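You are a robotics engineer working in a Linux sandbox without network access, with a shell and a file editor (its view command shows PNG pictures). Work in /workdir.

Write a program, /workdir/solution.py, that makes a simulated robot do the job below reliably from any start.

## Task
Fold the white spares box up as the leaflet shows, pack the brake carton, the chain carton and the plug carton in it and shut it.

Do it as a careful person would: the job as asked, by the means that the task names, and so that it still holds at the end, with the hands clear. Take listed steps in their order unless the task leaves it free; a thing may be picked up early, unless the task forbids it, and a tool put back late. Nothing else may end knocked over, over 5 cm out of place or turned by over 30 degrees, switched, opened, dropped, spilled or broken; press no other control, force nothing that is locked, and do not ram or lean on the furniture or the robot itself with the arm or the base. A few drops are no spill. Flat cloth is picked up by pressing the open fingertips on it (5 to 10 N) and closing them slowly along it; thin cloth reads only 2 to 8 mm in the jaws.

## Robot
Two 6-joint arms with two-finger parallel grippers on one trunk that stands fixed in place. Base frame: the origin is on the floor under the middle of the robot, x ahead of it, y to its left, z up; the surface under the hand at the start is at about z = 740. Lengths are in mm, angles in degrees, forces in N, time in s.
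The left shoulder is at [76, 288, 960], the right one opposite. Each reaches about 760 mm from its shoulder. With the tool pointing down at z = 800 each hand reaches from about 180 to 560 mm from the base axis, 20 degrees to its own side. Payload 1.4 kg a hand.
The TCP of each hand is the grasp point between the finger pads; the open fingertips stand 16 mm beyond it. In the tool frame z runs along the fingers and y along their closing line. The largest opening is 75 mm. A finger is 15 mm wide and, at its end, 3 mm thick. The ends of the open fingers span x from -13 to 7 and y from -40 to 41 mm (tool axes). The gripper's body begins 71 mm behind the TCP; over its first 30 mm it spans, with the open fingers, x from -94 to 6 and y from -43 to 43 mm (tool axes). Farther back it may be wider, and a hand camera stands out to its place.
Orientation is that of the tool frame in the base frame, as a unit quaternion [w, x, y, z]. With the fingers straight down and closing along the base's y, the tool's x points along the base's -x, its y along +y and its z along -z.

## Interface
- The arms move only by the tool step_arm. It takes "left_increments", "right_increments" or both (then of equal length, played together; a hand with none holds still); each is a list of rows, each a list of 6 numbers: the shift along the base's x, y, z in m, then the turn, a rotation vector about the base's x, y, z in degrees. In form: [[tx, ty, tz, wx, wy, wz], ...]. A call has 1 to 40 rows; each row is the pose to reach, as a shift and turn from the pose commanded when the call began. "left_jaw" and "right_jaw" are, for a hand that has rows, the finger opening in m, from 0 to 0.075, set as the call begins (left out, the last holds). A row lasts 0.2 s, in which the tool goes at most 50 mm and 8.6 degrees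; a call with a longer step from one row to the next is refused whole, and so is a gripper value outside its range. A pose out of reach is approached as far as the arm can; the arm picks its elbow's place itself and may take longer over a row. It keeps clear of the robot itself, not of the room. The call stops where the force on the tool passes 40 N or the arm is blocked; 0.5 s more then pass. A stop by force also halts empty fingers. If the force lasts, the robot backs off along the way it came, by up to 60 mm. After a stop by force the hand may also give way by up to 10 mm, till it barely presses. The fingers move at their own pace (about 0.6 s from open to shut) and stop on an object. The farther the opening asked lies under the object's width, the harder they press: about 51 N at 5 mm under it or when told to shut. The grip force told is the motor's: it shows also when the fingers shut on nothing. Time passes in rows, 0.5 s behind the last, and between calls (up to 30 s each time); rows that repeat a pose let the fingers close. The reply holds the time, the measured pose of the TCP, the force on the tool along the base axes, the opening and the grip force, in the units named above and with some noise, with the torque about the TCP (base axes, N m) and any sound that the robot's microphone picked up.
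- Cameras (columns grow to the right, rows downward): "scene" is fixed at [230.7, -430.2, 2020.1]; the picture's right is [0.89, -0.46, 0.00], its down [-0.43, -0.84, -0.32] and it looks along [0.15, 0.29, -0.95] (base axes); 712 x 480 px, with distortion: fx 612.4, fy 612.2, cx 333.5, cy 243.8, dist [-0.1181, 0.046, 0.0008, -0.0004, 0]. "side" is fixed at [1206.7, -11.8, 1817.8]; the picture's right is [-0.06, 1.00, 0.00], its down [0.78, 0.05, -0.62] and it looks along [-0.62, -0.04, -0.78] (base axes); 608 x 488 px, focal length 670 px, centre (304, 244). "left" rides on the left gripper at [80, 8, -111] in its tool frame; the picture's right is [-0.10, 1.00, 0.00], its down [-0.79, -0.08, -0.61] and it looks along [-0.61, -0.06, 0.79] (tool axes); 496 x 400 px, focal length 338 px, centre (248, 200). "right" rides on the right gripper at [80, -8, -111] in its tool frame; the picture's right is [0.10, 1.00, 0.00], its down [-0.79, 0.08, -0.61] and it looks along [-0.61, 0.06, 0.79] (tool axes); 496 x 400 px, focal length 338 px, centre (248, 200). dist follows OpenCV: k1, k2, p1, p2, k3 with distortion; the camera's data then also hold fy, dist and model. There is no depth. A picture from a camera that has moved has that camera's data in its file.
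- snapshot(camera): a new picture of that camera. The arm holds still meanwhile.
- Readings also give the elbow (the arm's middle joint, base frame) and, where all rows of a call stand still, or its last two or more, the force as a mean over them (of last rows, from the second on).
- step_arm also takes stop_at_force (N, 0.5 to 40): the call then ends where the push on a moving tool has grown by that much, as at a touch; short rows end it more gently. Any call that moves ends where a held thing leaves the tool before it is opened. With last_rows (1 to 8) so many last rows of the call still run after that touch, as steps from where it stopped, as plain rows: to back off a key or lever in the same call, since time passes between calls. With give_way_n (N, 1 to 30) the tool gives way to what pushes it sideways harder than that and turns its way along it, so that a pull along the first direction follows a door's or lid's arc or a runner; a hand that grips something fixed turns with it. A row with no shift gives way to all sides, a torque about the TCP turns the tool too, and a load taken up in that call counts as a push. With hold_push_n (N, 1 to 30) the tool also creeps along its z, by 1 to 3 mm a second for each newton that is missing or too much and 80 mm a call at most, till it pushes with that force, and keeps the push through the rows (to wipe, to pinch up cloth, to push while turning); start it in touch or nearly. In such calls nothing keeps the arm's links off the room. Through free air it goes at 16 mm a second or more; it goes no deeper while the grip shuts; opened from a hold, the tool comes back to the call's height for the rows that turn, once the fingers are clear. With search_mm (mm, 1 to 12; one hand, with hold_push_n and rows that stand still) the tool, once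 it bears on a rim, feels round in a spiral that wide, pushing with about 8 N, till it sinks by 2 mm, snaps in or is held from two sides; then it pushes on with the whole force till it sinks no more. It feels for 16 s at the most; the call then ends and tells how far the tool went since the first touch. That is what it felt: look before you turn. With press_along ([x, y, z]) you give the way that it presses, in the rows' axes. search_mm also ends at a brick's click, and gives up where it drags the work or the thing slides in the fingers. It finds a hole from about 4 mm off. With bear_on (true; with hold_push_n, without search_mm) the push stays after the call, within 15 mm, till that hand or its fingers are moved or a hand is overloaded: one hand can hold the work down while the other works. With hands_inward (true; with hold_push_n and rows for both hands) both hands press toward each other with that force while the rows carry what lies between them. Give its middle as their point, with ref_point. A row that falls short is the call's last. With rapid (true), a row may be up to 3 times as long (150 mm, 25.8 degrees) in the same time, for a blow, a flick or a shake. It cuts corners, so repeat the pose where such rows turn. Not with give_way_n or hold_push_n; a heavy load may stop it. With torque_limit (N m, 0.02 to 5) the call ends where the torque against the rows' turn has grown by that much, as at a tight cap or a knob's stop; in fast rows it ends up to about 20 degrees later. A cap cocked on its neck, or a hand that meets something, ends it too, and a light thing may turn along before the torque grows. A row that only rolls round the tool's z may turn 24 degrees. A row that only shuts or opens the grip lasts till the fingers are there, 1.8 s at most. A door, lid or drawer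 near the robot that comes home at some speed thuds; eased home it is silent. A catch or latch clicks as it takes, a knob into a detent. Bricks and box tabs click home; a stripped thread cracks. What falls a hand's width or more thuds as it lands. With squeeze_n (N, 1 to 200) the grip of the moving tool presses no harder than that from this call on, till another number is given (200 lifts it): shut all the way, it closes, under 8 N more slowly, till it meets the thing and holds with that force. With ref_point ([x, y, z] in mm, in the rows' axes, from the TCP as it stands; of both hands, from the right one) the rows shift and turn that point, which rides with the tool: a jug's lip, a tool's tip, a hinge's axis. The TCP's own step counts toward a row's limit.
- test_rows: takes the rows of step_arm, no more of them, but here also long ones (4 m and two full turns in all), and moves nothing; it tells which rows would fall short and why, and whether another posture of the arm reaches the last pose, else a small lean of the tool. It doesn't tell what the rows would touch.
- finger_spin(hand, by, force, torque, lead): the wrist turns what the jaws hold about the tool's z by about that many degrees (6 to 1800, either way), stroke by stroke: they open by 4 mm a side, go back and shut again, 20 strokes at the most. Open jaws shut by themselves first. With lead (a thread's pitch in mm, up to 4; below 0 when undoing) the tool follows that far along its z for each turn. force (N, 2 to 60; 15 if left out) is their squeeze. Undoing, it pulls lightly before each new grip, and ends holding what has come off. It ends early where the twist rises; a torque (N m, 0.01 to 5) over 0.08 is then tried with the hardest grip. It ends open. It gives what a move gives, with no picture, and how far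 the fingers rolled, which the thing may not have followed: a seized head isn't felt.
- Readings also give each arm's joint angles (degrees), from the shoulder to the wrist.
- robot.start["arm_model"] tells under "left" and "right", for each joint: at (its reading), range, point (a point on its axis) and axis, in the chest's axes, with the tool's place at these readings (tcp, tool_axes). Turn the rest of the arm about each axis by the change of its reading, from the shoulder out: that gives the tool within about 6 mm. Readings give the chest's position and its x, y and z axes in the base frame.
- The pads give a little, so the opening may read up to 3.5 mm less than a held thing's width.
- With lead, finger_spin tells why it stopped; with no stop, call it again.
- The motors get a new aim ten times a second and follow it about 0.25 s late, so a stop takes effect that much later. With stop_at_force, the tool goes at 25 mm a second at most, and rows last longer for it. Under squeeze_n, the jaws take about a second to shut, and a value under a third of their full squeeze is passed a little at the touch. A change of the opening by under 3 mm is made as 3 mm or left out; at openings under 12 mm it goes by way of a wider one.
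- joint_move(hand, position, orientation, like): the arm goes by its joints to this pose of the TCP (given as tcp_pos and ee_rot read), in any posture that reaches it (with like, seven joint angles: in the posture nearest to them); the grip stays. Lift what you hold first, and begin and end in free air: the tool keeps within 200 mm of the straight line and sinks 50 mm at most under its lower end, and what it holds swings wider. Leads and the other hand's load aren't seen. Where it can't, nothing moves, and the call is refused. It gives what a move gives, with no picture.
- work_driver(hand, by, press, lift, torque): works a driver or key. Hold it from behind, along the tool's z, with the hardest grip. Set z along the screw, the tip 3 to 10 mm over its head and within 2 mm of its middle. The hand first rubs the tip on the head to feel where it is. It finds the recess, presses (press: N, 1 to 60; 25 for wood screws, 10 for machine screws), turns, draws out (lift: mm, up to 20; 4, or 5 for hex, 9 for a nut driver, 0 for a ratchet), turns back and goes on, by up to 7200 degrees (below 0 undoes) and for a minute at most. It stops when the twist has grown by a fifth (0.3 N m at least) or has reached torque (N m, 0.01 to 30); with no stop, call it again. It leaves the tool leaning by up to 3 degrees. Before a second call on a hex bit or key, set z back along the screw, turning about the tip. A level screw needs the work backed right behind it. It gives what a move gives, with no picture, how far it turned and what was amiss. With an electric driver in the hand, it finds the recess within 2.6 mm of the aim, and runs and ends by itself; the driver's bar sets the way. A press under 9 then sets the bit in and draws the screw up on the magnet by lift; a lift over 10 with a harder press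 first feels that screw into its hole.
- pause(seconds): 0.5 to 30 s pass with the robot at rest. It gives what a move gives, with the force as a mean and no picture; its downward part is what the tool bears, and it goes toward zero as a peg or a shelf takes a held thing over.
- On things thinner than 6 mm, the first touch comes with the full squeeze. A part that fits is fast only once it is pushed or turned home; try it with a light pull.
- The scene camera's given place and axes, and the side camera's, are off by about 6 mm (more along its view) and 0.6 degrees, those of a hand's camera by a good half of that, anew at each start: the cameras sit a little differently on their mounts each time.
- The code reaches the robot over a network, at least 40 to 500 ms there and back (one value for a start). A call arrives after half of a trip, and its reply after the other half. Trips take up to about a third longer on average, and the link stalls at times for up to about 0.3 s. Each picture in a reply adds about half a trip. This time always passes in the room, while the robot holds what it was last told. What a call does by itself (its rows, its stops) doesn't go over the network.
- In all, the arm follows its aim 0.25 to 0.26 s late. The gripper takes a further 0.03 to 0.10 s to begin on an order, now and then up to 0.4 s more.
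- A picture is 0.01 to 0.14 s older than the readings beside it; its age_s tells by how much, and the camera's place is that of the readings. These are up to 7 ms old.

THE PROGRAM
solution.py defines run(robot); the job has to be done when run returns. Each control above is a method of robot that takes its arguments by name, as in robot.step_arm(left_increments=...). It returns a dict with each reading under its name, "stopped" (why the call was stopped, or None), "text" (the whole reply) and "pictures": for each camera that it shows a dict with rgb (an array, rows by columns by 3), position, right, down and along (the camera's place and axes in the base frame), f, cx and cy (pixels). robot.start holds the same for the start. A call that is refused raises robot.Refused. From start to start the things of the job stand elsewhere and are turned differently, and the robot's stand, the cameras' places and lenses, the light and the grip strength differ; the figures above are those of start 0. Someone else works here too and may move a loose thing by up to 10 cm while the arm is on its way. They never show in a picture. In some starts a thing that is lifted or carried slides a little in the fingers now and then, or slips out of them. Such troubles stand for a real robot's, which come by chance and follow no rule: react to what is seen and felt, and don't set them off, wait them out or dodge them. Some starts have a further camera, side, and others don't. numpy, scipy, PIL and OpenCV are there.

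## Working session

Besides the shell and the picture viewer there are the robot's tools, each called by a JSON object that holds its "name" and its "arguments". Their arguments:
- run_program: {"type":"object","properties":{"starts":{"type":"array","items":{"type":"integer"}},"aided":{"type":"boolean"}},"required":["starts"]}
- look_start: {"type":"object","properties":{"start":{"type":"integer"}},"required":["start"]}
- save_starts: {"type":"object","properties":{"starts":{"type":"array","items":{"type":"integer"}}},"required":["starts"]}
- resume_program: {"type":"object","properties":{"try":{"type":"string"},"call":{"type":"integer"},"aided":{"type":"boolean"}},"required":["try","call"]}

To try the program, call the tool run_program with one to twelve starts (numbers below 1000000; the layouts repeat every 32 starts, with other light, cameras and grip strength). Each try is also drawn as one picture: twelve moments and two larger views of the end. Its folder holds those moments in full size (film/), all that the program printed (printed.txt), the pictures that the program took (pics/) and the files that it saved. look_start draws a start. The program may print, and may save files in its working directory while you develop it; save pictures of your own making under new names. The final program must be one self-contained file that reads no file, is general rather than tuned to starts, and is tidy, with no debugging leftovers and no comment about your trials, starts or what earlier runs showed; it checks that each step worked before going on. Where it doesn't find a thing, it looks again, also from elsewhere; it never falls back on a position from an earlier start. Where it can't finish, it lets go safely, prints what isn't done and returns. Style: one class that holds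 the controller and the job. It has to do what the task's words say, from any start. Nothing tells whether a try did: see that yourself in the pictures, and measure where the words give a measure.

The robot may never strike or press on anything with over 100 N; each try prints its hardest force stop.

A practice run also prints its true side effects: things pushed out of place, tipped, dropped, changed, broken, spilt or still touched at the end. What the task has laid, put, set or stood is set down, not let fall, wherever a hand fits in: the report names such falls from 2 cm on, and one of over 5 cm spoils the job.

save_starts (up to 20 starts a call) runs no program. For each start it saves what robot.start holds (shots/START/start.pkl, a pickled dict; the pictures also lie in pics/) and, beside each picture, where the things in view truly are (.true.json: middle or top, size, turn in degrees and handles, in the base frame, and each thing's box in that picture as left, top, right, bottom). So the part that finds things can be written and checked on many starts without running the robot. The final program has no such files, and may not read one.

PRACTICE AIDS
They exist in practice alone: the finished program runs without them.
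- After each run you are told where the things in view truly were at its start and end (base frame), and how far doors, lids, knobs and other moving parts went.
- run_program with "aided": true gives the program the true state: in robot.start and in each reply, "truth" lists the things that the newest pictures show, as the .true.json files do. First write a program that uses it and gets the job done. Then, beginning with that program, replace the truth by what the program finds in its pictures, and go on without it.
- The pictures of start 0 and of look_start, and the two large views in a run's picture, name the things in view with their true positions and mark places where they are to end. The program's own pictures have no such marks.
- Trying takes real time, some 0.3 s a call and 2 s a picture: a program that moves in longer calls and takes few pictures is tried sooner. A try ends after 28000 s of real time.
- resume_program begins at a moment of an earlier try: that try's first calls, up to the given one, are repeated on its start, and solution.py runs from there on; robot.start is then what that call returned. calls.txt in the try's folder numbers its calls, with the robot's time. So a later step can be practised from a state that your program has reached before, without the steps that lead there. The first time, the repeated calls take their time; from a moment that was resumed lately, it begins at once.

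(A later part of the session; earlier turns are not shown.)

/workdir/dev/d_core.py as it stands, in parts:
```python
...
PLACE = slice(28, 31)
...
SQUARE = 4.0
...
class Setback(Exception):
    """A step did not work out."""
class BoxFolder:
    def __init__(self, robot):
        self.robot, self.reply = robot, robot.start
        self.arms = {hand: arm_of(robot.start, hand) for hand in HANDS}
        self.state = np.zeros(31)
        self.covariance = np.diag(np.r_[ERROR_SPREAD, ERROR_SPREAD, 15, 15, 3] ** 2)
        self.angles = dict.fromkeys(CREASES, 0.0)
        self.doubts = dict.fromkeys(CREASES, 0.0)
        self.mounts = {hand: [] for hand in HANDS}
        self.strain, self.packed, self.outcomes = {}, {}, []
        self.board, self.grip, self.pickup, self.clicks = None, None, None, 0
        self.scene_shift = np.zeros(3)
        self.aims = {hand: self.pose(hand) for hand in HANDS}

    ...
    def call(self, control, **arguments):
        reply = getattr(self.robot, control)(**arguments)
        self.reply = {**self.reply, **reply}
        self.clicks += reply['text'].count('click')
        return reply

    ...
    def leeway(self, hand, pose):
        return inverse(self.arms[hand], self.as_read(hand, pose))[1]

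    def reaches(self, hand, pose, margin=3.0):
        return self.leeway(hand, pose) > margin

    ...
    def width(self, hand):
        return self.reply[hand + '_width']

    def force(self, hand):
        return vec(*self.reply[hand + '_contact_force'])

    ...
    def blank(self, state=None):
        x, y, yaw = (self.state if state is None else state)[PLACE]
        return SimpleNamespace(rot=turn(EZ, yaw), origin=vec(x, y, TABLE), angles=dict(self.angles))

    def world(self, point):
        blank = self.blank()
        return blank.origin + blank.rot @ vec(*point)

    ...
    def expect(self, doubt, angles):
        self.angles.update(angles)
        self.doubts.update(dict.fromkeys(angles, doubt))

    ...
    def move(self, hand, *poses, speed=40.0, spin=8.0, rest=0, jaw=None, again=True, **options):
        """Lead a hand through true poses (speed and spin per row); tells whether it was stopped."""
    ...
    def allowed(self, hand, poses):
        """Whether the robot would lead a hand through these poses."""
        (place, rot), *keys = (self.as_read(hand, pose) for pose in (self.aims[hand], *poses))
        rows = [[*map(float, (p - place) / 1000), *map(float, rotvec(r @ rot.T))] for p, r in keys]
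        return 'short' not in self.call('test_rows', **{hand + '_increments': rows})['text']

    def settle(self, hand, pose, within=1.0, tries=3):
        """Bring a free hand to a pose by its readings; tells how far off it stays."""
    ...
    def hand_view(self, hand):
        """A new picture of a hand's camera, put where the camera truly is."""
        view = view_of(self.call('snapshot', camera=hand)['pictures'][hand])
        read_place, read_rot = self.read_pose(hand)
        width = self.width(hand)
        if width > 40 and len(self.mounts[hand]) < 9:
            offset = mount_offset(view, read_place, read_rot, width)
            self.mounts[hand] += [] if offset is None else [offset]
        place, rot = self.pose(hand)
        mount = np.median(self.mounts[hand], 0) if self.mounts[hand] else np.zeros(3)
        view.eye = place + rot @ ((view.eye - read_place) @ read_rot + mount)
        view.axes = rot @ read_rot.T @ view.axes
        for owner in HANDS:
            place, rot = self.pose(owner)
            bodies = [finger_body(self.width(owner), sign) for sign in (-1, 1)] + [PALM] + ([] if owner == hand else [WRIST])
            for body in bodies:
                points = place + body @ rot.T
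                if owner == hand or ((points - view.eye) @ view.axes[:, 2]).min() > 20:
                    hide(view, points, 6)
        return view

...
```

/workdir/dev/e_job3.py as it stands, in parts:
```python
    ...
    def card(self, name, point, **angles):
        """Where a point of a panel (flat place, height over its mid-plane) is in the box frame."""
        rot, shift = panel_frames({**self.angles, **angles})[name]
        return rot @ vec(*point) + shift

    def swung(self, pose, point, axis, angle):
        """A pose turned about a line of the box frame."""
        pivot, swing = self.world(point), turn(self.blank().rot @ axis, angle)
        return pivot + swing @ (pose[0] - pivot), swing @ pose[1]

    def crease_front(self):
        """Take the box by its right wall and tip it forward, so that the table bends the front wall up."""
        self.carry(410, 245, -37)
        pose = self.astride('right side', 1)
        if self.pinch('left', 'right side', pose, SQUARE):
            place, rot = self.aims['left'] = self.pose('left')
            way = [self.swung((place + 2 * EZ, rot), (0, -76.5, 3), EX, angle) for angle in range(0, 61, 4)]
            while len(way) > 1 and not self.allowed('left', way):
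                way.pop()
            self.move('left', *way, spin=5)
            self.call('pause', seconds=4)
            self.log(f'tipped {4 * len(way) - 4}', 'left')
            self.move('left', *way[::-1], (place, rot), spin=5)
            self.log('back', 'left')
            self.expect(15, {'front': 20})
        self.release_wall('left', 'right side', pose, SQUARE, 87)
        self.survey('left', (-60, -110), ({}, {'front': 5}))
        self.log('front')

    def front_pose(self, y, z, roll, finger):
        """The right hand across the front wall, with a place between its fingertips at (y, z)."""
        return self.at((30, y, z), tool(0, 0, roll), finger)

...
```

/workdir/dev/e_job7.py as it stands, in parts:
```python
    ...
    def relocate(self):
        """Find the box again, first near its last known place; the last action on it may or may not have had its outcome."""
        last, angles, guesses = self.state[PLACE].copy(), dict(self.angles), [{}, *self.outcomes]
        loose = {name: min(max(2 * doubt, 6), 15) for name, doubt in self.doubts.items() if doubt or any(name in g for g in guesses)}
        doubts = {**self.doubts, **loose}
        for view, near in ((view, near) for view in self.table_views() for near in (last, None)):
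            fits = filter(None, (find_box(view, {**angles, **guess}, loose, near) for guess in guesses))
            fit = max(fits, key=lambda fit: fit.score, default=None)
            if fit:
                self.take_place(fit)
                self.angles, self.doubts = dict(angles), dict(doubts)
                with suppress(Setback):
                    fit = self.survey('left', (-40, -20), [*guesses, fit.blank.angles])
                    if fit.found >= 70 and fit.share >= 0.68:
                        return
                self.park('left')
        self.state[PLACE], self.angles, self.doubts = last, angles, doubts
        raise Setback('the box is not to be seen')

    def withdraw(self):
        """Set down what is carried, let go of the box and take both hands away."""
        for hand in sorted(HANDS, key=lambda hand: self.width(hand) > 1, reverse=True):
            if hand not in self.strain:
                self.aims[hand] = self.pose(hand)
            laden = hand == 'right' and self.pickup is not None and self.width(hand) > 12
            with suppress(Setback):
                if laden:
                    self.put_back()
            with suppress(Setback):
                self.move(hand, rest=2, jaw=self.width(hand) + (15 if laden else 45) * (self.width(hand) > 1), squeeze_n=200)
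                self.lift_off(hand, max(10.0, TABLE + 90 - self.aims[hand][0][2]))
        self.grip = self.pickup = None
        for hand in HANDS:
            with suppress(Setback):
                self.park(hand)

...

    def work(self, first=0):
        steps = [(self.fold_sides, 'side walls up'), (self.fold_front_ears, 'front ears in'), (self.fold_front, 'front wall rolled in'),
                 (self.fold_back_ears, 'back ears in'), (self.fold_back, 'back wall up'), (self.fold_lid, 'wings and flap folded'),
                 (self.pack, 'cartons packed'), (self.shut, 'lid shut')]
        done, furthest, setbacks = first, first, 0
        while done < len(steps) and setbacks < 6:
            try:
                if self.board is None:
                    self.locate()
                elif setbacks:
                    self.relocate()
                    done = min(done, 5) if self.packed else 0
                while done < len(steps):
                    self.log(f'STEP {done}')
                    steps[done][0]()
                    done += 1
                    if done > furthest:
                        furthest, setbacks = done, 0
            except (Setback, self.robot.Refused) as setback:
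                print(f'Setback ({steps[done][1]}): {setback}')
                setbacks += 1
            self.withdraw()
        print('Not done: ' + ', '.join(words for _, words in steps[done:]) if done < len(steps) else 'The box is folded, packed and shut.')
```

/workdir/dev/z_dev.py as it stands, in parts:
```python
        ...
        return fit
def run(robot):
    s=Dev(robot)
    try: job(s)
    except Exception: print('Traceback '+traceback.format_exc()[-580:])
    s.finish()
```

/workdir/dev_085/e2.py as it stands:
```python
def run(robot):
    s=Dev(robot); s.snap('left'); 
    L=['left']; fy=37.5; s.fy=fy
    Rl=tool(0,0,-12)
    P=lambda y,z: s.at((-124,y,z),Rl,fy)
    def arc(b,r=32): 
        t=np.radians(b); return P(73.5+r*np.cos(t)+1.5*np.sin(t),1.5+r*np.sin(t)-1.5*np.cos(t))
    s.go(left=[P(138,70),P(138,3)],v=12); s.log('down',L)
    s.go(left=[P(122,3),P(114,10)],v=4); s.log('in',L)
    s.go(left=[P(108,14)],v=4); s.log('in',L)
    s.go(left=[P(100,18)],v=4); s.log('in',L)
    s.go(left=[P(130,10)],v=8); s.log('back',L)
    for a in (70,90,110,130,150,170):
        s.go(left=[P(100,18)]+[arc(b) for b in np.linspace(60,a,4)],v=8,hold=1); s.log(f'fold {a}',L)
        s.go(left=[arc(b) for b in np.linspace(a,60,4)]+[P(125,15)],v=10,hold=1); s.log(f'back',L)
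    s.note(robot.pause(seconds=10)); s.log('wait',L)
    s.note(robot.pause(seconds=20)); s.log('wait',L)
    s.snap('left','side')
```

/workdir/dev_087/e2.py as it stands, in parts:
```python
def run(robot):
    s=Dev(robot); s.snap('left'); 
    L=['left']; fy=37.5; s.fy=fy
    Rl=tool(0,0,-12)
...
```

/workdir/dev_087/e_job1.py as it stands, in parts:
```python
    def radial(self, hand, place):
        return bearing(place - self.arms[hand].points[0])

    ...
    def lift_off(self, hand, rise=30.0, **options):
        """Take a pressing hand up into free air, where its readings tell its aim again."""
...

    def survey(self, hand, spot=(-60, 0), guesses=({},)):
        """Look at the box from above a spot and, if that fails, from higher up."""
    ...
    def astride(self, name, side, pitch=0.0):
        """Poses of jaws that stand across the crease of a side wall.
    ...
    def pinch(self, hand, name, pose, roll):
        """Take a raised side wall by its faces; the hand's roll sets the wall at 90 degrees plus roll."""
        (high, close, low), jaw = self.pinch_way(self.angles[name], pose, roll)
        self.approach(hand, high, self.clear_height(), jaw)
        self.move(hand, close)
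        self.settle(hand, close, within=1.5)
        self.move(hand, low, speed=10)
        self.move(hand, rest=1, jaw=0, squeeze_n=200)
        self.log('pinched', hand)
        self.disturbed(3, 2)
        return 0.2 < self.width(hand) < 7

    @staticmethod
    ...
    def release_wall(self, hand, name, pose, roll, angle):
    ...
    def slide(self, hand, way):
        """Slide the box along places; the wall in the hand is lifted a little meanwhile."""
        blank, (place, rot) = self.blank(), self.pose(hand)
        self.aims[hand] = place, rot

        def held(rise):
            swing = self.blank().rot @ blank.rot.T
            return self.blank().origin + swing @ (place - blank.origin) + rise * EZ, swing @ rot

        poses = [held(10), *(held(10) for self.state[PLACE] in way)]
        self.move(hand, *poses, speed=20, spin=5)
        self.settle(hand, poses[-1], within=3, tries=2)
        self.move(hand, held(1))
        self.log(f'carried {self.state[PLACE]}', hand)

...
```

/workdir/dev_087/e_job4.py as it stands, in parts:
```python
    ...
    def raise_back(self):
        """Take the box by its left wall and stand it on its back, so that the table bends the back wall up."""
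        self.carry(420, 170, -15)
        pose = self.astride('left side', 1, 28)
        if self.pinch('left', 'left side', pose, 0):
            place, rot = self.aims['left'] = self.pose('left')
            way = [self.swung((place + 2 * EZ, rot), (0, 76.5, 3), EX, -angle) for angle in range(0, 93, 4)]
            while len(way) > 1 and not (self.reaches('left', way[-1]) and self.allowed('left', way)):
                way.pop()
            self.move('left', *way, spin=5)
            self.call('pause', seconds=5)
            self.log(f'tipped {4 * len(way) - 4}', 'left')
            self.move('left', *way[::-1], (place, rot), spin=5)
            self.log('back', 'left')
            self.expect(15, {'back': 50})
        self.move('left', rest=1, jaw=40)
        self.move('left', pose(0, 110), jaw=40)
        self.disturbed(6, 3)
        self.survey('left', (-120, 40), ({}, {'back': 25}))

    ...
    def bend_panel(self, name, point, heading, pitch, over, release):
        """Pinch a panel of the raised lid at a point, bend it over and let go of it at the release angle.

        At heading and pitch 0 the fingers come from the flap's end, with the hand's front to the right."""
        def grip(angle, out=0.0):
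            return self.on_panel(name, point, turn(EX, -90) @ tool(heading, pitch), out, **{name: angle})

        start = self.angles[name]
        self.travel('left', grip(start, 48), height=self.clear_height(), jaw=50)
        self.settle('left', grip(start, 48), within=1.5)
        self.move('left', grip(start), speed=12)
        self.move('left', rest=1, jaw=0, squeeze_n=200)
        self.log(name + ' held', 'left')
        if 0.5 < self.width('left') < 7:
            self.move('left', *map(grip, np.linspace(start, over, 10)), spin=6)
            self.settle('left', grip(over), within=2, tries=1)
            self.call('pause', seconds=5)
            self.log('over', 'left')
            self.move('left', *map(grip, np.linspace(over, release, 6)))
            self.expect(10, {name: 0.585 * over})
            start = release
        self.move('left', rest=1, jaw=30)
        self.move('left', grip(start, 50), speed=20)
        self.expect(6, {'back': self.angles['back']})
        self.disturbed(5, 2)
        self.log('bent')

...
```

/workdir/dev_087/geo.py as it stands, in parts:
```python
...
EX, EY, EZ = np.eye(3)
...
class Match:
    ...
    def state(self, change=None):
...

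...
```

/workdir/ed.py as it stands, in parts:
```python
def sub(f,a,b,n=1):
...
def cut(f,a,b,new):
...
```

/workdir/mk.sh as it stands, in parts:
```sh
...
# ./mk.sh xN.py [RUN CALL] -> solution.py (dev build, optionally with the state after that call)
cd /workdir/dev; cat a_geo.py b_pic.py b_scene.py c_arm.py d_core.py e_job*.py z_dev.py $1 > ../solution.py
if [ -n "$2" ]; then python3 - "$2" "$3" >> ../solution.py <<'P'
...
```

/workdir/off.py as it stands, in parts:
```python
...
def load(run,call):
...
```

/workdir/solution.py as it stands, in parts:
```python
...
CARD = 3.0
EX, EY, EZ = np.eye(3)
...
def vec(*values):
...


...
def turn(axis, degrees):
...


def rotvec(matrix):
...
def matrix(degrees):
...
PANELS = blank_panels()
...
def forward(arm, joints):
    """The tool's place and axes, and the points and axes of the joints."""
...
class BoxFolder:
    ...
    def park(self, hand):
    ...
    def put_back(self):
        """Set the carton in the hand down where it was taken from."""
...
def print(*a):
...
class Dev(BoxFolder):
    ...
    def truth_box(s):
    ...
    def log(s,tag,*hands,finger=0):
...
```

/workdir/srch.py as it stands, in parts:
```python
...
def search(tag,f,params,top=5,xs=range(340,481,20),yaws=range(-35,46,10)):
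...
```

View /workdir/runs/087_start8/film.png

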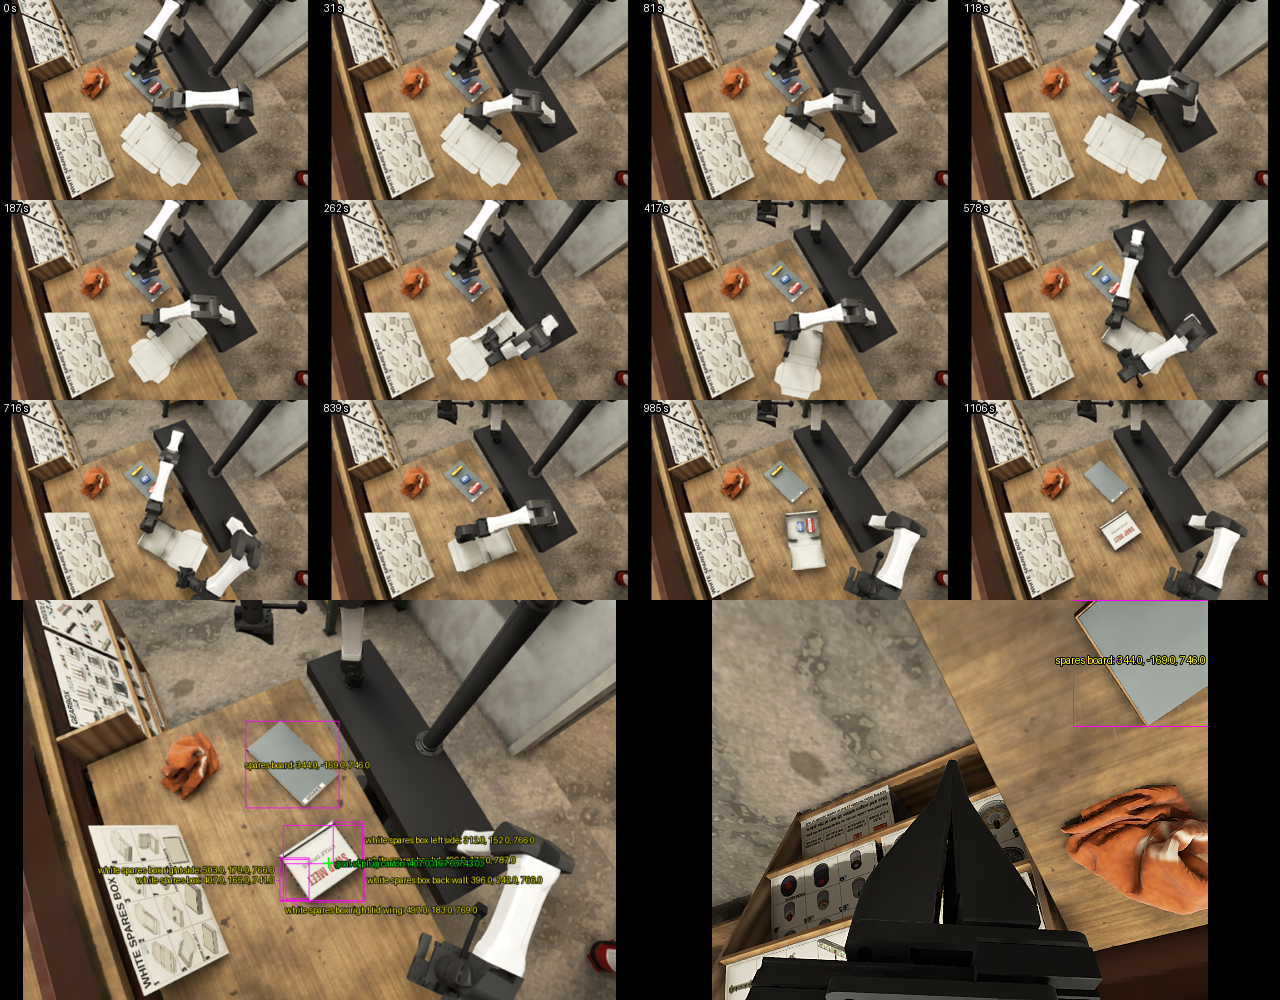

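```bash
cd /workdir && for r in 084_start6 086_start18 086_start8 087_start8 087_start9; do stat -c "%y %n" runs/$r/solution.py runs/$r/film.png | cut -c12-19,36-; done; stat -c "%y %n" /tmp/e1.py /tmp/e2.py | cut -c12-19,36-; nproc; for f in runs/08[0-7]*/log.txt; do awk -v f=$f '/STEP/{step=$4} /held thing left/{c[step]++} /over slot/{ if ($0 ~ / w[0-9] /) print f, "carton lost"} END{for(s in c) if (s!="2:") print f, s, c[s]}' $f; done | cut -c6-; grep -h "over slot" runs/08[67]*/log.txt | wc -l; grep -h "placed" runs/08[67]*/log.txt | sed -E 's/.*placed //; s/np\.[a-z0-9]*//g; s/array//; s/ +/ /g' | cut -c1-32 | tr '\n' ';' | cut -c1-1100
```

```text
19:31:16 runs/084_start6/solution.py
00:00:00 runs/084_start6/film.png
20:38:32 runs/086_start18/solution.py
00:00:00 runs/086_start18/film.png
20:39:02 runs/086_start8/solution.py
00:00:00 runs/086_start8/film.png
21:55:55 runs/087_start8/solution.py
00:00:00 runs/087_start8/film.png
21:55:12 runs/087_start9/solution.py
00:00:00 runs/087_start9/film.png
20:37:33 /tmp/e1.py
21:53:26 /tmp/e2.py
2
083_start18/log.txt  2
33
(([-50.2, 1.2, 3. ]), 91, (0.7));(([10.8, 2.3, 3. ]), 88, (0.8)):;(([62.4, 1.1, 3. ]), 88, (2.7)):;(([-48.6, 9.8, 3. ]), 90, (0.4));(([11.9, 11.2, 3. ]), 89, (0.7));(([60.1, 29.9, 3. ]), 89, (0.6));(([-47.1, 1.1, 3. ]), 89, (0.5));(([15.2, 15.9, 3. ]), 90, (0.3));(([56.9, 0.5, 3. ]), 87, (1.4)):;(([-48.1, 6.1, 3. ]), 89, (0.5));(([11.4, 7.1, 3. ]), 88, (0.8)):;(([55.5, 16.9, 3. ]), 88, (1.2));(([-49.3, 2.8, 3. ]), 90, (0.5));(([11.8, 3.6, 3. ]), 89, (0.8)):;None: ;(([58. , 10.4, 3. ]), 90, (1.4));(([-49.4, 9.3, 3. ]), 90, (0.5));(([10.5, 4.3, 3. ]), 88, (0.9)):;(([56.9, 5.2, 3. ]), 89, (1.4)):;(([-49.4, 6.5, 3. ]), 89, (0.5));(([10.4, 2.9, 3. ]), 88, (0.6)):;(([58.3, 1.9, 3. ]), 89, (2.4)):;(([-48.9, 14.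 , 3. ]), 89, (0.3);(([10.8, 6. , 3. ]), 89, (0.7)):;(([61.6, 8.6, 3. ]), 88, (1.2)):;(([-47.6, 8.4, 3. ]), 90, (0.4));(([11.7, 6.8, 3. ]), 87, (0.6)):;(([60.9, 8.1, 3. ]), 88, (0.6)):;(([-47.2, 3. , 3. ]), 89, (0.5));(([12.4, 3.6, 3. ]), 88, (0.8)):;(([59.5, 4.7, 3. ]), 88, (2.6)):;(([-45.7, 11.9, 3. ]), 90, (0.4);None: ;(([13.5, 10. , 3. ]), 89, (0.6));(([61.6, 7.2, 3. ]), 88, (0.8)
```

```bash
cd /workdir && sed -n '3,6p' runs/087_start8/calls.txt | cut -c1-330; ls runs/087_start8/pics | head -4; ls runs/087_start8/pics | wc -l; grep -n "NEAR\|FAR\b\|SIDE_WORK\|HANDOVER" dev/[a-e]_*.py dev/e_job*.py | cut -d: -f1,2 | sort -u | tr '\n' ' '
```

```text
3 4.5 s step_arm
4 4.6 s snapshot
5 6.6 s step_arm
6 6.7 s snapshot
000_left.json
000_left.png
000_right.json
000_right.png
210
dev/b_scene.py:21 dev/d_core.py:15 dev/d_core.py:19 dev/e_job1.py:219 dev/e_job1.py:274 dev/e_job1.py:297 dev/e_job1.py:306 dev/e_job4.py:11 dev/e_job5.py:18 
```

```bash
cd /workdir && cat > /tmp/e3.py <<'P'
import sys; sys.path.insert(0,'/workdir')
from ed import *
# one way of tipping the box, with a check of the grip
cut('e_job3.py', '    def swung(self', '    def front_pose', '''    def tip_over(self, name, most):
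        """Tip the box in the left hand about the crease of its front or back wall, so that the table bends that wall."""
        place, rot = self.aims['left'] = self.pose('left')
        _, point, outward, _ = PANELS[name]
        pivot, axis = self.world((*point, CARD)), self.blank().rot @ np.cross(EZ, vec(*outward, 0))
        way = [(pivot + swing @ (place + 2 * EZ - pivot), swing @ rot) for swing in (turn(axis, angle) for angle in range(0, most + 1, 4))]
        while len(way) > 1 and not (self.reaches('left', way[-1], 3 if name == 'back' else -99) and self.allowed('left', way)):
            way.pop()
        self.move('left', *way, spin=5)
        self.call('pause', seconds=4 if name == 'front' else 5)
        self.log(f'tipped {4 * len(way) - 4}', 'left')
        if not self.pinches('left'):
            raise Setback('the side wall slipped from the hand')
        self.move('left', *way[::-1], (place, rot), spin=5)
        self.log('back', 'left')

    def crease_front(self):
        """Take the box by its right wall and tip it forward."""
        self.carry(410, 245, -37)
        pose = self.astride('right side', 1)
        if self.pinch('left', 'right side', pose, SQUARE):
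            self.tip_over('front', 60)
            self.expect(15, {'front': 20})
        self.release_wall('left', 'right side', pose, SQUARE, 87)
        self.survey('left', (-60, -110), ({}, {'front': 5}))
        self.log('front')

''')
sub('e_job3.py', "not (self.reaches('left', way[-1], 3 if name == 'back' else -99) and self.allowed('left', way))", "not (self.reaches('left', way[-1]) and self.allowed('left', way))")
sub('e_job3.py', "seconds=4 if name == 'front' else 5", "seconds=5")
cut('e_job4.py', "            place, rot = self.aims['left'] = self.pose('left')\n            way = [self.swung", "            self.expect(15, {'back': 50})", "            self.tip_over('back', 92)\n")
sub('e_job4.py', '''"""Take the box by its left wall and stand it on its back, so that the table bends the back wall up."""''', '''"""Take the box by its left wall and stand it on its back."""''')
sub('e_job1.py', "        return 0.2 < self.width(hand) < 7\n", "        return self.pinches(hand)\n")
sub('e_job4.py', "        if 0.5 < self.width('left') < 7:\n", "        if self.pinches('left'):\n")
sub('d_core.py', '''    def force(self, hand):''', '''    def pinches(self, hand, layers=1):
        """Whether the shut jaws hold card."""
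        return 0.3 + 4.7 * (layers - 1) < self.width(hand) < 1 + 6 * layers

    def force(self, hand):''')
sub('d_core.py', '''    def pinches(self, hand, layers=1):
        """Whether the shut jaws hold card."""
        return 0.3 + 4.7 * (layers - 1) < self.width(hand) < 1 + 6 * layers
''', '''    def pinches(self, hand):
        """Whether the shut jaws hold a single panel."""
        return 0.3 < self.width(hand) < 7
''')
sub('e_job1.py', '''        self.move(hand, *poses, speed=20, spin=5)
        self.settle(hand, poses[-1], within=3, tries=2)
''', '''        width = self.width(hand)
        if self.move(hand, *poses, speed=20, spin=5) and self.width(hand) < width / 3:
            gaps = [np.linalg.norm(pose[0] - self.pose(hand)[0]) for pose in poses[1:]]
            self.state[PLACE] = way[np.argmin(gaps)]
            raise Setback('the box slipped from the hand')
        self.settle(hand, poses[-1], within=3, tries=2)
''')
sub('e_job7.py', '''                    fit = self.survey('left', (-40, -20), [*guesses, fit.blank.angles])
                    if fit.found >= 70 and fit.share >= 0.68:
                        return
''', '''                    close = self.survey('left', (-40, -20), [*guesses, fit.blank.angles])
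                    if (near is not None and fit.share > 0.75) or (close.found >= 70 and close.share > 0.68):
                        return
''')
sub('e_job7.py', "except (Setback, self.robot.Refused) as setback:", "except (Setback, ValueError, self.robot.Refused) as setback:")
sub('e_job7.py', "            with suppress(Setback):\n                if laden:\n                    self.put_back()\n", "            if laden:\n                with suppress(Setback):\n                    self.put_back()\n")
sub('e_job1.py', "    def radial(self, hand, place):\n", "    # ------------------------------------------------------------ travelling and checking\n\n    def radial(self, hand, place):\n        \"\"\"The bearing of a place from an arm's first joint.\"\"\"\n")
P
python3 /tmp/e3.py && cat > dev/x4.py <<'P'
LAY={11:(428,51),12:(373,265),13:(397,111),14:(390,134),15:(362,111),16:(354,87),19:(306,228),23:(452,261),24:(459,226)}
def job(s):
    b=s.truth_box(); k=next((k for k,v in LAY.items() if np.abs(b[:2]-v).max()<3),None); cnt={}
    def hook(name,nth,fn):
        old=getattr(s,name)
        def new(*a,**kw):
            cnt[name]=cnt.get(name,0)+1
            if (nth(*a) if callable(nth) else cnt[name]==nth) and not cnt.get('done'):
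                cnt['done']=1; s.log('INJECT '+name); return fn(old,*a,**kw)
            return old(*a,**kw)
        setattr(s,name,new)
    def displaced(d):
        def fn(old,*a,**kw):
            s.state[PLACE]+=d; return old(*a,**kw)
        return fn
    def with_move(cond,share,jaw):
        def fn(old,*a,**kw):
            mv=s.move
            def new(hand,*poses,**o):
                if not cond(hand,poses,o): return mv(hand,*poses,**o)
                del s.move
                if len(poses)<=4:
                    (p,r),(q,t)=poses[0],poses[1]; mv(hand,(p,r),(p+share*(q-p),matrix(share*rotvec(t@r.T))@r),**o)
                else: mv(hand,*poses[:int(share*len(poses))],**o)
                mv(hand,rest=3,jaw=jaw); mv(hand,rest=4,jaw=0) if jaw>60 else (mv(hand,(s.aims[hand][0]+45*EZ,s.aims[hand][1]),jaw=jaw),mv(hand,rest=4,jaw=0))
                s.log('lost',hand); return True
            s.move=new; return old(*a,**kw)
        return fn
    carry=lambda h,p,o:o.get('speed')==25
    if k==11: hook('lay_carton',1,with_move(carry,0.45,75))
    if k==16: hook('lay_carton',3,with_move(carry,0.85,75))
    if k==12: hook('lay_carton',2,displaced(vec(-50,70,12)))
    if k==13:
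        def skip(old):
            s.park('right'); s.lift_off('left',70); s.press_lid=lambda:s.__dict__.pop('press_lid')
        hook('tuck_flap',1,skip)
    if k==14: hook('hold',1,displaced(vec(60,-50,10)))
    if k==15: hook('tip_over',2,with_move(lambda h,p,o:len(p)>4,0.5,40))
    if k==19: hook('pin',lambda h,spot,*a:spot==(-30,40),displaced(vec(40,80,-15)))
    if k==23: hook('slide',lambda h,w:h=='left' and s.angles['left wing']>45,with_move(lambda h,p,o:len(p)>4,0.5,40))
    if k==24: hook('bend_panel',3,displaced(vec(45,-30,8)))
    s.work()
P
./mk.sh x4.py && python3 - <<'P'
import sys,builtins; sys.path.insert(0,'/workdir')
import importlib,numpy as np
import solution as S
for n,y,sg in (('front',-76.5,1),('back',76.5,-1)):
    _,p,o,_=S.PANELS[n]; builtins.print(n,p,np.cross(S.EZ,S.vec(*o,0)))
P
grep -h "tipped" runs/08[67]*/log.txt | awk '{print $4}' | sort | uniq -c | tr '\n' ' '; grep -n "swung" dev/e_job*.py; cat off.py | head -30
```

```text
front (0, -76.5) [ 1.  0. -0.]
back (0, 76.5) [-1.  0.  0.]
     12 60:       2 84:       4 88:       5 92: import pickle,sys,glob,numpy as np
sys.path.insert(0,'/workdir'); import solution as S
from solution import *
def load(run,call):
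    d=sorted(glob.glob('/workdir/runs/'+run+'*'))[-1]
    s=S.Dev.__new__(S.Dev); s.__dict__.update(pickle.loads(pickle.load(open(d+'/states.pkl','rb'))[call])); s.hist={}
    s.allowed=lambda hand,poses: min(p[0][0] for p in poses)>(235 if hand=='left' else 200)
    return s
def show(s,hand,pose):
    p,r=pose; b=s.blank(); rad=s.radial(hand,p)
    return f"{hand[0]} tip{((p+16*r[:,2]-b.origin)@b.rot).round()} lean {np.degrees(np.arccos(min(1,-r[2,2]))):.0f} to {wrap(bearing(r[:,2])-rad):.0f} twist {wrap(bearing(-r[:,0])-rad):.0f}"
exec(open('/workdir/dev/solver.py').read())
def balls(s,hand,poses): return np.vstack([arm_balls(s.arms[hand],p,inverse(s.arms[hand],p)[0]) for p in poses])
```

```bash
cd /workdir && python3 - <<'P'
import re,builtins
from off import *
for run in ('087_start8','087_start1','087_start2','087_start5','087_start7','087_start9','086_start20','086_start3'):
    L=open(f'/workdir/runs/{run}/log.txt').read().split('\n')
    i=next(k for k,l in enumerate(L) if 'tipped' in l); c=int(re.search(r'#(\d+)\]',[l for l in L[:i] if 'pinched' in l][-1]).group(1))
    s=load(run,c); place,rot=s.pose('left'); pivot=s.world((0,-76.5,3)); ax=s.blank().rot@EX
    builtins.print(run,[round(s.leeway('left',(pivot+turn(ax,a)@(place+2*EZ-pivot),turn(ax,a)@rot))) for a in (48,52,56,60)],end='; ')
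P
```

```text
087_start8 [31, 34, 32, 29]; 087_start1 [33, 34, 30, 27]; 087_start2 [33, 35, 31, 27]; 087_start5 [31, 33, 34, 31]; 087_start7 [34, 35, 32, 28]; 087_start9 [35, 35, 31, 28]; 086_start20 [29, 32, 32, 29]; 086_start3 [31, 33, 31, 27]; 
```

```bash
cd /workdir && cat > final.py <<'P'
# builds the final, self-contained program from dev/ into the file given
import re,sys,glob,ast
parts=['a_geo.py','b_pic.py','b_scene.py','c_arm.py','d_core.py']+sorted(f.split('/')[-1] for f in glob.glob('/workdir/dev/e_job*.py'))
out='"""Fold the white spares box from its flat blank, pack the three cartons in it and shut it."""\n\n'
for p in parts:
    t=open('/workdir/dev/'+p).read().strip('\n')
    out+=t+'\n'+('\n' if p.startswith(('d_','e_')) else '\n\n')
out=re.sub(r'(?m)^ *self\.(log|report)\(.*\n','',out)
for a,b in (('def work(self, first=0):','def work(self):'),('done, furthest, setbacks = first, first, 0','done = furthest = setbacks = 0')):
    assert a in out; out=out.replace(a,b)
out=re.sub(r'\n{3,}(?=    )','\n\n',out)
out=out.rstrip('\n')+'\n\n\ndef run(robot):\n    BoxFolder(robot).work()\n'
tree=ast.parse(out)
names=[n.id for n in ast.walk(tree) if isinstance(n,ast.Name) and isinstance(n.ctx,ast.Load)]+[n.attr for n in ast.walk(tree) if isinstance(n,ast.Attribute) and isinstance(n.ctx,ast.Load)]
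defs=[n.name for n in ast.walk(tree) if isinstance(n,ast.FunctionDef)]+[n.id for n in ast.walk(tree) if isinstance(n,ast.Name) and isinstance(n.ctx,ast.Store)]+[n.attr for n in ast.walk(tree) if isinstance(n,ast.Attribute) and isinstance(n.ctx,ast.Store)]
print('unused:',sorted(set(defs)-set(names)-{'_','run','__init__'}),'| lines',out.count('\n'),'| longest',max(map(len,out.split('\n'))))
open(sys.argv[1],'w').write(out)
P
python3 final.py /tmp/final_a.py; python3 -m pyflakes /tmp/final_a.py 2>&1 | head -5; ./mk.sh x4.py
```

```text
unused: [] | lines 1779 | longest 148
python3.13: No module named pyflakes
```

{"name": "run_program", "arguments": {"starts": [42,43,44,45,46,47,48,51,54,55,56,58], "aided": true}}

```text
start 42: the program ran to its end; ended at 1318 s after 847 calls; force stops 0; side effects: none; picture: runs/088_start42/film.png
truly, at the start (base frame, mm): white spares box middle [342.0, 161.0, 741.0], turned -107.0 degrees; brake carton middle [395.0, -137.0, 762.0], turned 169.0 degrees; white spares box inside top [344.0, 160.0, 743.0], turned -107.0 degrees; chain carton middle [373.0, -219.0, 761.0], turned 159.0 degrees; plug carton middle [350.0, -301.0, 763.0], turned 168.0 degrees; white spares box right front ear middle [209.0, 76.0, 741.0], turned to -0.0 degrees (shut 90.0, open 0.0); white spares box right side middle [306.0, 45.0, 741.0], turned to 0.0 degrees (shut 90.0, open 0.0); white spares box front wall middle [246.0, 191.0, 741.0], turned to -0.0 degrees (shut 90.0, open 0.0); white spares box wall top middle [220.0, 199.0, 741.0], turned to -0.0 degrees (shut 90.0, open 0.0); white spares box inner wall middle [194.0, 207.0, 741.0], turned to 0.0 degrees (shut 90.0, open 0.0); spares board middle [374.0, -214.0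, 746.0], turned 165.0 degrees; white spares box right back ear middle [402.0, 16.0, 741.0], turned to 0.0 degrees (shut 90.0, open 0.0); white spares box back wall middle [438.0, 131.0, 741.0], turned to -0.0 degrees (shut 90.0, open 0.0); white spares box left front ear middle [280.0, 306.0, 741.0], turned to -0.0 degrees (shut 90.0, open 0.0); white spares box left side middle [378.0, 276.0, 741.0], turned to 0.0 degrees (shut 90.0, open 0.0); white spares box right lid wing middle [500.0, -4.0, 741.0], turned to 0.0 degrees (shut 90.0, open 0.0)
truly, at the end (base frame, mm): white spares box middle [404.0, 164.0, 741.0], turned 9.0 degrees; brake carton middle [356.0, 155.0, 753.0], turned -81.0 degrees; white spares box inside top [403.0, 166.0, 743.0], turned 9.0 degrees; chain carton middle [416.0, 165.0, 752.0], turned -81.0 degrees; plug carton middle [463.0, 174.0, 754.0], turned -81.0 degrees; white spares box left back ear middle [325.0, 227.0, 765.0], turned to 89.5 degrees (shut 90.0, open 0.0); white spares box back wall middle [392.0, 241.0, 766.0], turned to 87.5 degrees (shut 90.0, open 0.0); spares board middle [374.0, -214.0, 746.0], turned 165.0 degrees; white spares box right back ear middle [461.0, 248.0, 766.0], turned to 89.4 degrees (shut 90.0, open 0.0); white spares box lid middle [403.0, 171.0, 787.0], turned to 94.4 degrees (shut 90.0, open 0.0); white spares box left lid wing middle [313.0, 155.0, 769.0], turned to 93.0 degrees (shut 90.0, open 0.0); orange t-shirt middle [603.0, -352.0, 775.0], its own corners (two of the hem, then the upper outer ends) [[598.0, -433.0, 742.0], [580.0, -357.0, 741.0], [701.0, -336.0, 741.0], [530.0, -413.0, 743.0]], the middle of its top edge [656.0, -261.0, 742.0], 17% lying open; white spares box left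 side middle [309.0, 150.0, 766.0], turned to 91.5 degrees (shut 90.0, open 0.0); white spares box right lid wing middle [493.0, 183.0, 769.0], turned to 92.6 degrees (shut 90.0, open 0.0); white spares box right side middle [499.0, 179.0, 766.0], turned to 89.6 degrees (shut 90.0, open 0.0)
truly, parts that move: white spares box right front ear turns from 90 (shut) to 0 (open) degrees: -0 at the start, -43.9 to 146 on the way, 89.6 at the end; white spares box right side turns from 90 (shut) to 0 (open) degrees: 0 at the start, 0 to 152.1 on the way, 89.6 at the end; white spares box front wall turns from 90 (shut) to 0 (open) degrees: -0 at the start, -0.1 to 90.6 on the way, 89.5 at the end; white spares box wall top turns from 90 (shut) to 0 (open) degrees: -0 at the start, -0 to 98.3 on the way, 79.4 at the end; white spares box inner wall turns from 90 (shut) to 0 (open) degrees: 0 at the start, 0 to 110.3 on the way, 99.6 at the end; white spares box right back ear turns from 90 (shut) to 0 (open) degrees: 0 at the start, -44.4 to 138.5 on the way, 89.4 at the end; white spares box back wall turns from 90 (shut) to 0 (open) degrees: -0 at the start, -1.3 to 90.6 on the way, 87.5 at the end; white spares box left front ear turns from 90 (shut) to 0 (open) degrees: -0 at the start, -42.9 to 142.3 on the way, 89.6 at the end
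Setback (cartons packed): the box has been moved
The box is folded, packed and shut.

start 43: the program crashed; ended at 0 s after 0 calls; force stops 0; side effects: none; picture: runs/088_start43/film.png
truly, at the start (base frame, mm): white spares box middle [428.0, 51.0, 741.0], turned -55.0 degrees; brake carton middle [548.0, -276.0, 762.0], turned 86.0 degrees; white spares box inside top [430.0, 52.0, 743.0], turned -55.0 degrees; chain carton middle [464.0, -264.0, 761.0], turned 76.0 degrees; plug carton middle [380.0, -251.0, 763.0], turned 85.0 degrees; white spares box left front ear middle [275.0, 91.0, 741.0], turned to -0.0 degrees (shut 90.0, open 0.0); white spares box wall top middle [323.0, -23.0, 741.0], turned to -0.0 degrees (shut 90.0, open 0.0); white spares box inner wall middle [301.0, -38.0, 741.0], turned to -0.0 degrees (shut 90.0, open 0.0); white spares box front wall middle [346.0, -7.0, 741.0], turned to -0.0 degrees (shut 90.0, open 0.0); white spares box left side middle [359.0, 149.0, 741.0], turned to 0.0 degrees (shut 90.0, open 0.0); white spares box right front ear middle [414.0, -107.0, 741.0], turned to -0.0 degrees (shut 90.0, open 0.0); spares board middle [469.0, -264.0, 746.0], turned 82.0 degrees; white spares box left back ear middle [441.0, 207.0, 741.0], turned to 0.0 degrees (shut 90.0, open 0.0); white spares box right side middle [498.0, -48.0, 741.0], turned to 0.0 degrees (shut 90.0, open 0.0); white spares box back wall middle [511.0, 108.0, 741.0], turned to -0.0 degrees (shut 90.0, open 0.0); white spares box right back ear middle [580.0, 9.0, 741.0], turned to 0.0 degrees (shut 90.0, open 0.0)
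truly, at the end (base frame, mm): white spares box middle [428.0, 51.0, 741.0], turned -55.0 degrees; brake carton middle [548.0, -276.0, 762.0], turned 86.0 degrees; white spares box inside top [430.0, 52.0, 743.0], turned -55.0 degrees; chain carton middle [464.0, -264.0, 761.0], turned 76.0 degrees; plug carton middle [380.0, -251.0, 763.0], turned 85.0 degrees; white spares box left front ear middle [275.0, 91.0, 741.0], turned to -0.0 degrees (shut 90.0, open 0.0); white spares box wall top middle [323.0, -23.0, 741.0], turned to -0.0 degrees (shut 90.0, open 0.0); white spares box inner wall middle [301.0, -38.0, 741.0], turned to -0.0 degrees (shut 90.0, open 0.0); white spares box front wall middle [346.0, -7.0, 741.0], turned to -0.0 degrees (shut 90.0, open 0.0); white spares box left side middle [359.0, 149.0, 741.0], turned to 0.0 degrees (shut 90.0, open 0.0); white spares box right front ear middle [414.0, -107.0, 741.0], turned to -0.0 degrees (shut 90.0, open 0.0); spares board middle [469.0, -264.0, 746.0], turned 82.0 degrees; white spares box left back ear middle [441.0, 207.0, 741.0], turned to 0.0 degrees (shut 90.0, open 0.0); white spares box right side middle [498.0, -48.0, 741.0], turned to 0.0 degrees (shut 90.0, open 0.0); white spares box back wall middle [511.0, 108.0, 741.0], turned to -0.0 degrees (shut 90.0, open 0.0); white spares box right back ear middle [580.0, 9.0, 741.0], turned to 0.0 degrees (shut 90.0, open 0.0)
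truly, parts that move: white spares box left front ear turns from 90 (shut) to 0 (open) degrees: -0 at the start, -0 to -0 on the way, -0 at the end; white spares box wall top turns from 90 (shut) to 0 (open) degrees: -0 at the start, -0 to -0 on the way, -0 at the end; white spares box inner wall turns from 90 (shut) to 0 (open) degrees: -0 at the start, -0 to -0 on the way, -0 at the end; white spares box front wall turns from 90 (shut) to 0 (open) degrees: -0 at the start, -0 to -0 on the way, -0 at the end; white spares box left side turns from 90 (shut) to 0 (open) degrees: 0 at the start, 0 to 0 on the way, 0 at the end; white spares box right front ear turns from 90 (shut) to 0 (open) degrees: -0 at the start, -0 to -0 on the way, -0 at the end; white spares box left back ear turns from 90 (shut) to 0 (open) degrees: 0 at the start, 0 to 0 on the way, 0 at the end; white spares box right side turns from 90 (shut) to 0 (open) degrees: 0 at the start, 0 to 0 on the way, 0 at the end
Traceback solution.py", line 1842, in call
    s.keep(); r=super().call(control,**a); s.note(r); s.calls+=1
    ~~~~~~^^
  File "solution.py", line 1834, in keep
    s.hist[s.calls]=pickle.dumps({k:(v if k!='reply' else {a:b for a,b in v.items() if a not in('pictures','truth')}) for k,v in s.__dict__.items() if k not in('robot','hist')})
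                    ~~~~~~~~~~~~^^^^^^^^^^^^^^^^^^^^^^^^^^^^^^^^^^^^^^^^^^^^^^^^^^^^^^^^^^^^^^^^^^^^^^^^^^^^^^^^^^^^^^^^^^^^^^^^^^^^^^^^^^^^^^^^^^^^^^^^^^^^^^^^^^^^^^^^^^^^^^^^^
AttributeError: Can't get local object 'job.<locals>.hook.<locals>.new'

Traceback (most recent call last):
  File "solution.py", line 1872, in run
    s.finish()
    ~~~~~~~~^^
  File "solution.py", line 1836, in finish
    open('log.txt','w').write('\n'.join(LOG)+'\n'); s.keep(); pickle.dump(s.hist,open('states.pkl','wb'))
                                                    ~~~~~~^^
  File "solution.py", line 1834, in keep
    s.hist[s.calls]=pickle.dumps({k:(v if k!='reply' else {a:b for a,b in v.items() if a not in('pictures','truth')}) for k,v in s.__dict__.items() if k not in('robot','hist')})
                    ~~~~~~~~~~~~^^^^^^^^^^^^^^^^^^^^^^^^^^^^^^^^^^^^^^^^^^^^^^^^^^^^^^^^^^^^^^^^^^^^^^^^^^^^^^^^^^^^^^^^^^^^^^^^^^^^^^^^^^^^^^^^^^^^^^^^^^^^^^^^^^^^^^^^^^^^^^^^^
AttributeError: Can't get local object 'job.<locals>.hook.<locals>.new'

start 44: the program crashed; ended at 0 s after 0 calls; force stops 0; side effects: none; picture: runs/088_start44/film.png
truly, at the start (base frame, mm): white spares box middle [373.0, 265.0, 741.0], turned -105.0 degrees; brake carton middle [340.0, -69.0, 762.0], turned -99.0 degrees; white spares box inside top [375.0, 265.0, 743.0], turned -105.0 degrees; chain carton middle [423.0, -88.0, 761.0], turned -109.0 degrees; plug carton middle [506.0, -107.0, 763.0], turned -100.0 degrees; white spares box right side middle [342.0, 149.0, 741.0], turned to 0.0 degrees (shut 90.0, open 0.0); white spares box right front ear middle [243.0, 176.0, 741.0], turned to -0.0 degrees (shut 90.0, open 0.0); white spares box front wall middle [276.0, 292.0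, 741.0], turned to -0.0 degrees (shut 90.0, open 0.0); white spares box wall top middle [250.0, 299.0, 741.0], turned to -0.0 degrees (shut 90.0, open 0.0); white spares box right back ear middle [438.0, 123.0, 741.0], turned to 0.0 degrees (shut 90.0, open 0.0); white spares box back wall middle [471.0, 239.0, 741.0], turned to -0.0 degrees (shut 90.0, open 0.0); white spares box inner wall middle [224.0, 306.0, 741.0], turned to -0.0 degrees (shut 90.0, open 0.0); white spares box left side middle [405.0, 382.0, 741.0], turned to 0.0 degrees (shut 90.0, open 0.0); white spares box left front ear middle [306.0, 408.0, 741.0], turned to -0.0 degrees (shut 90.0, open 0.0); white spares box left back ear middle [502.0, 355.0, 741.0], turned to 0.0 degrees (shut 90.0, open 0.0); white spares box right lid wing middle [537.0, 106.0, 741.0], turned to 0.0 degrees (shut 90.0, open 0.0)
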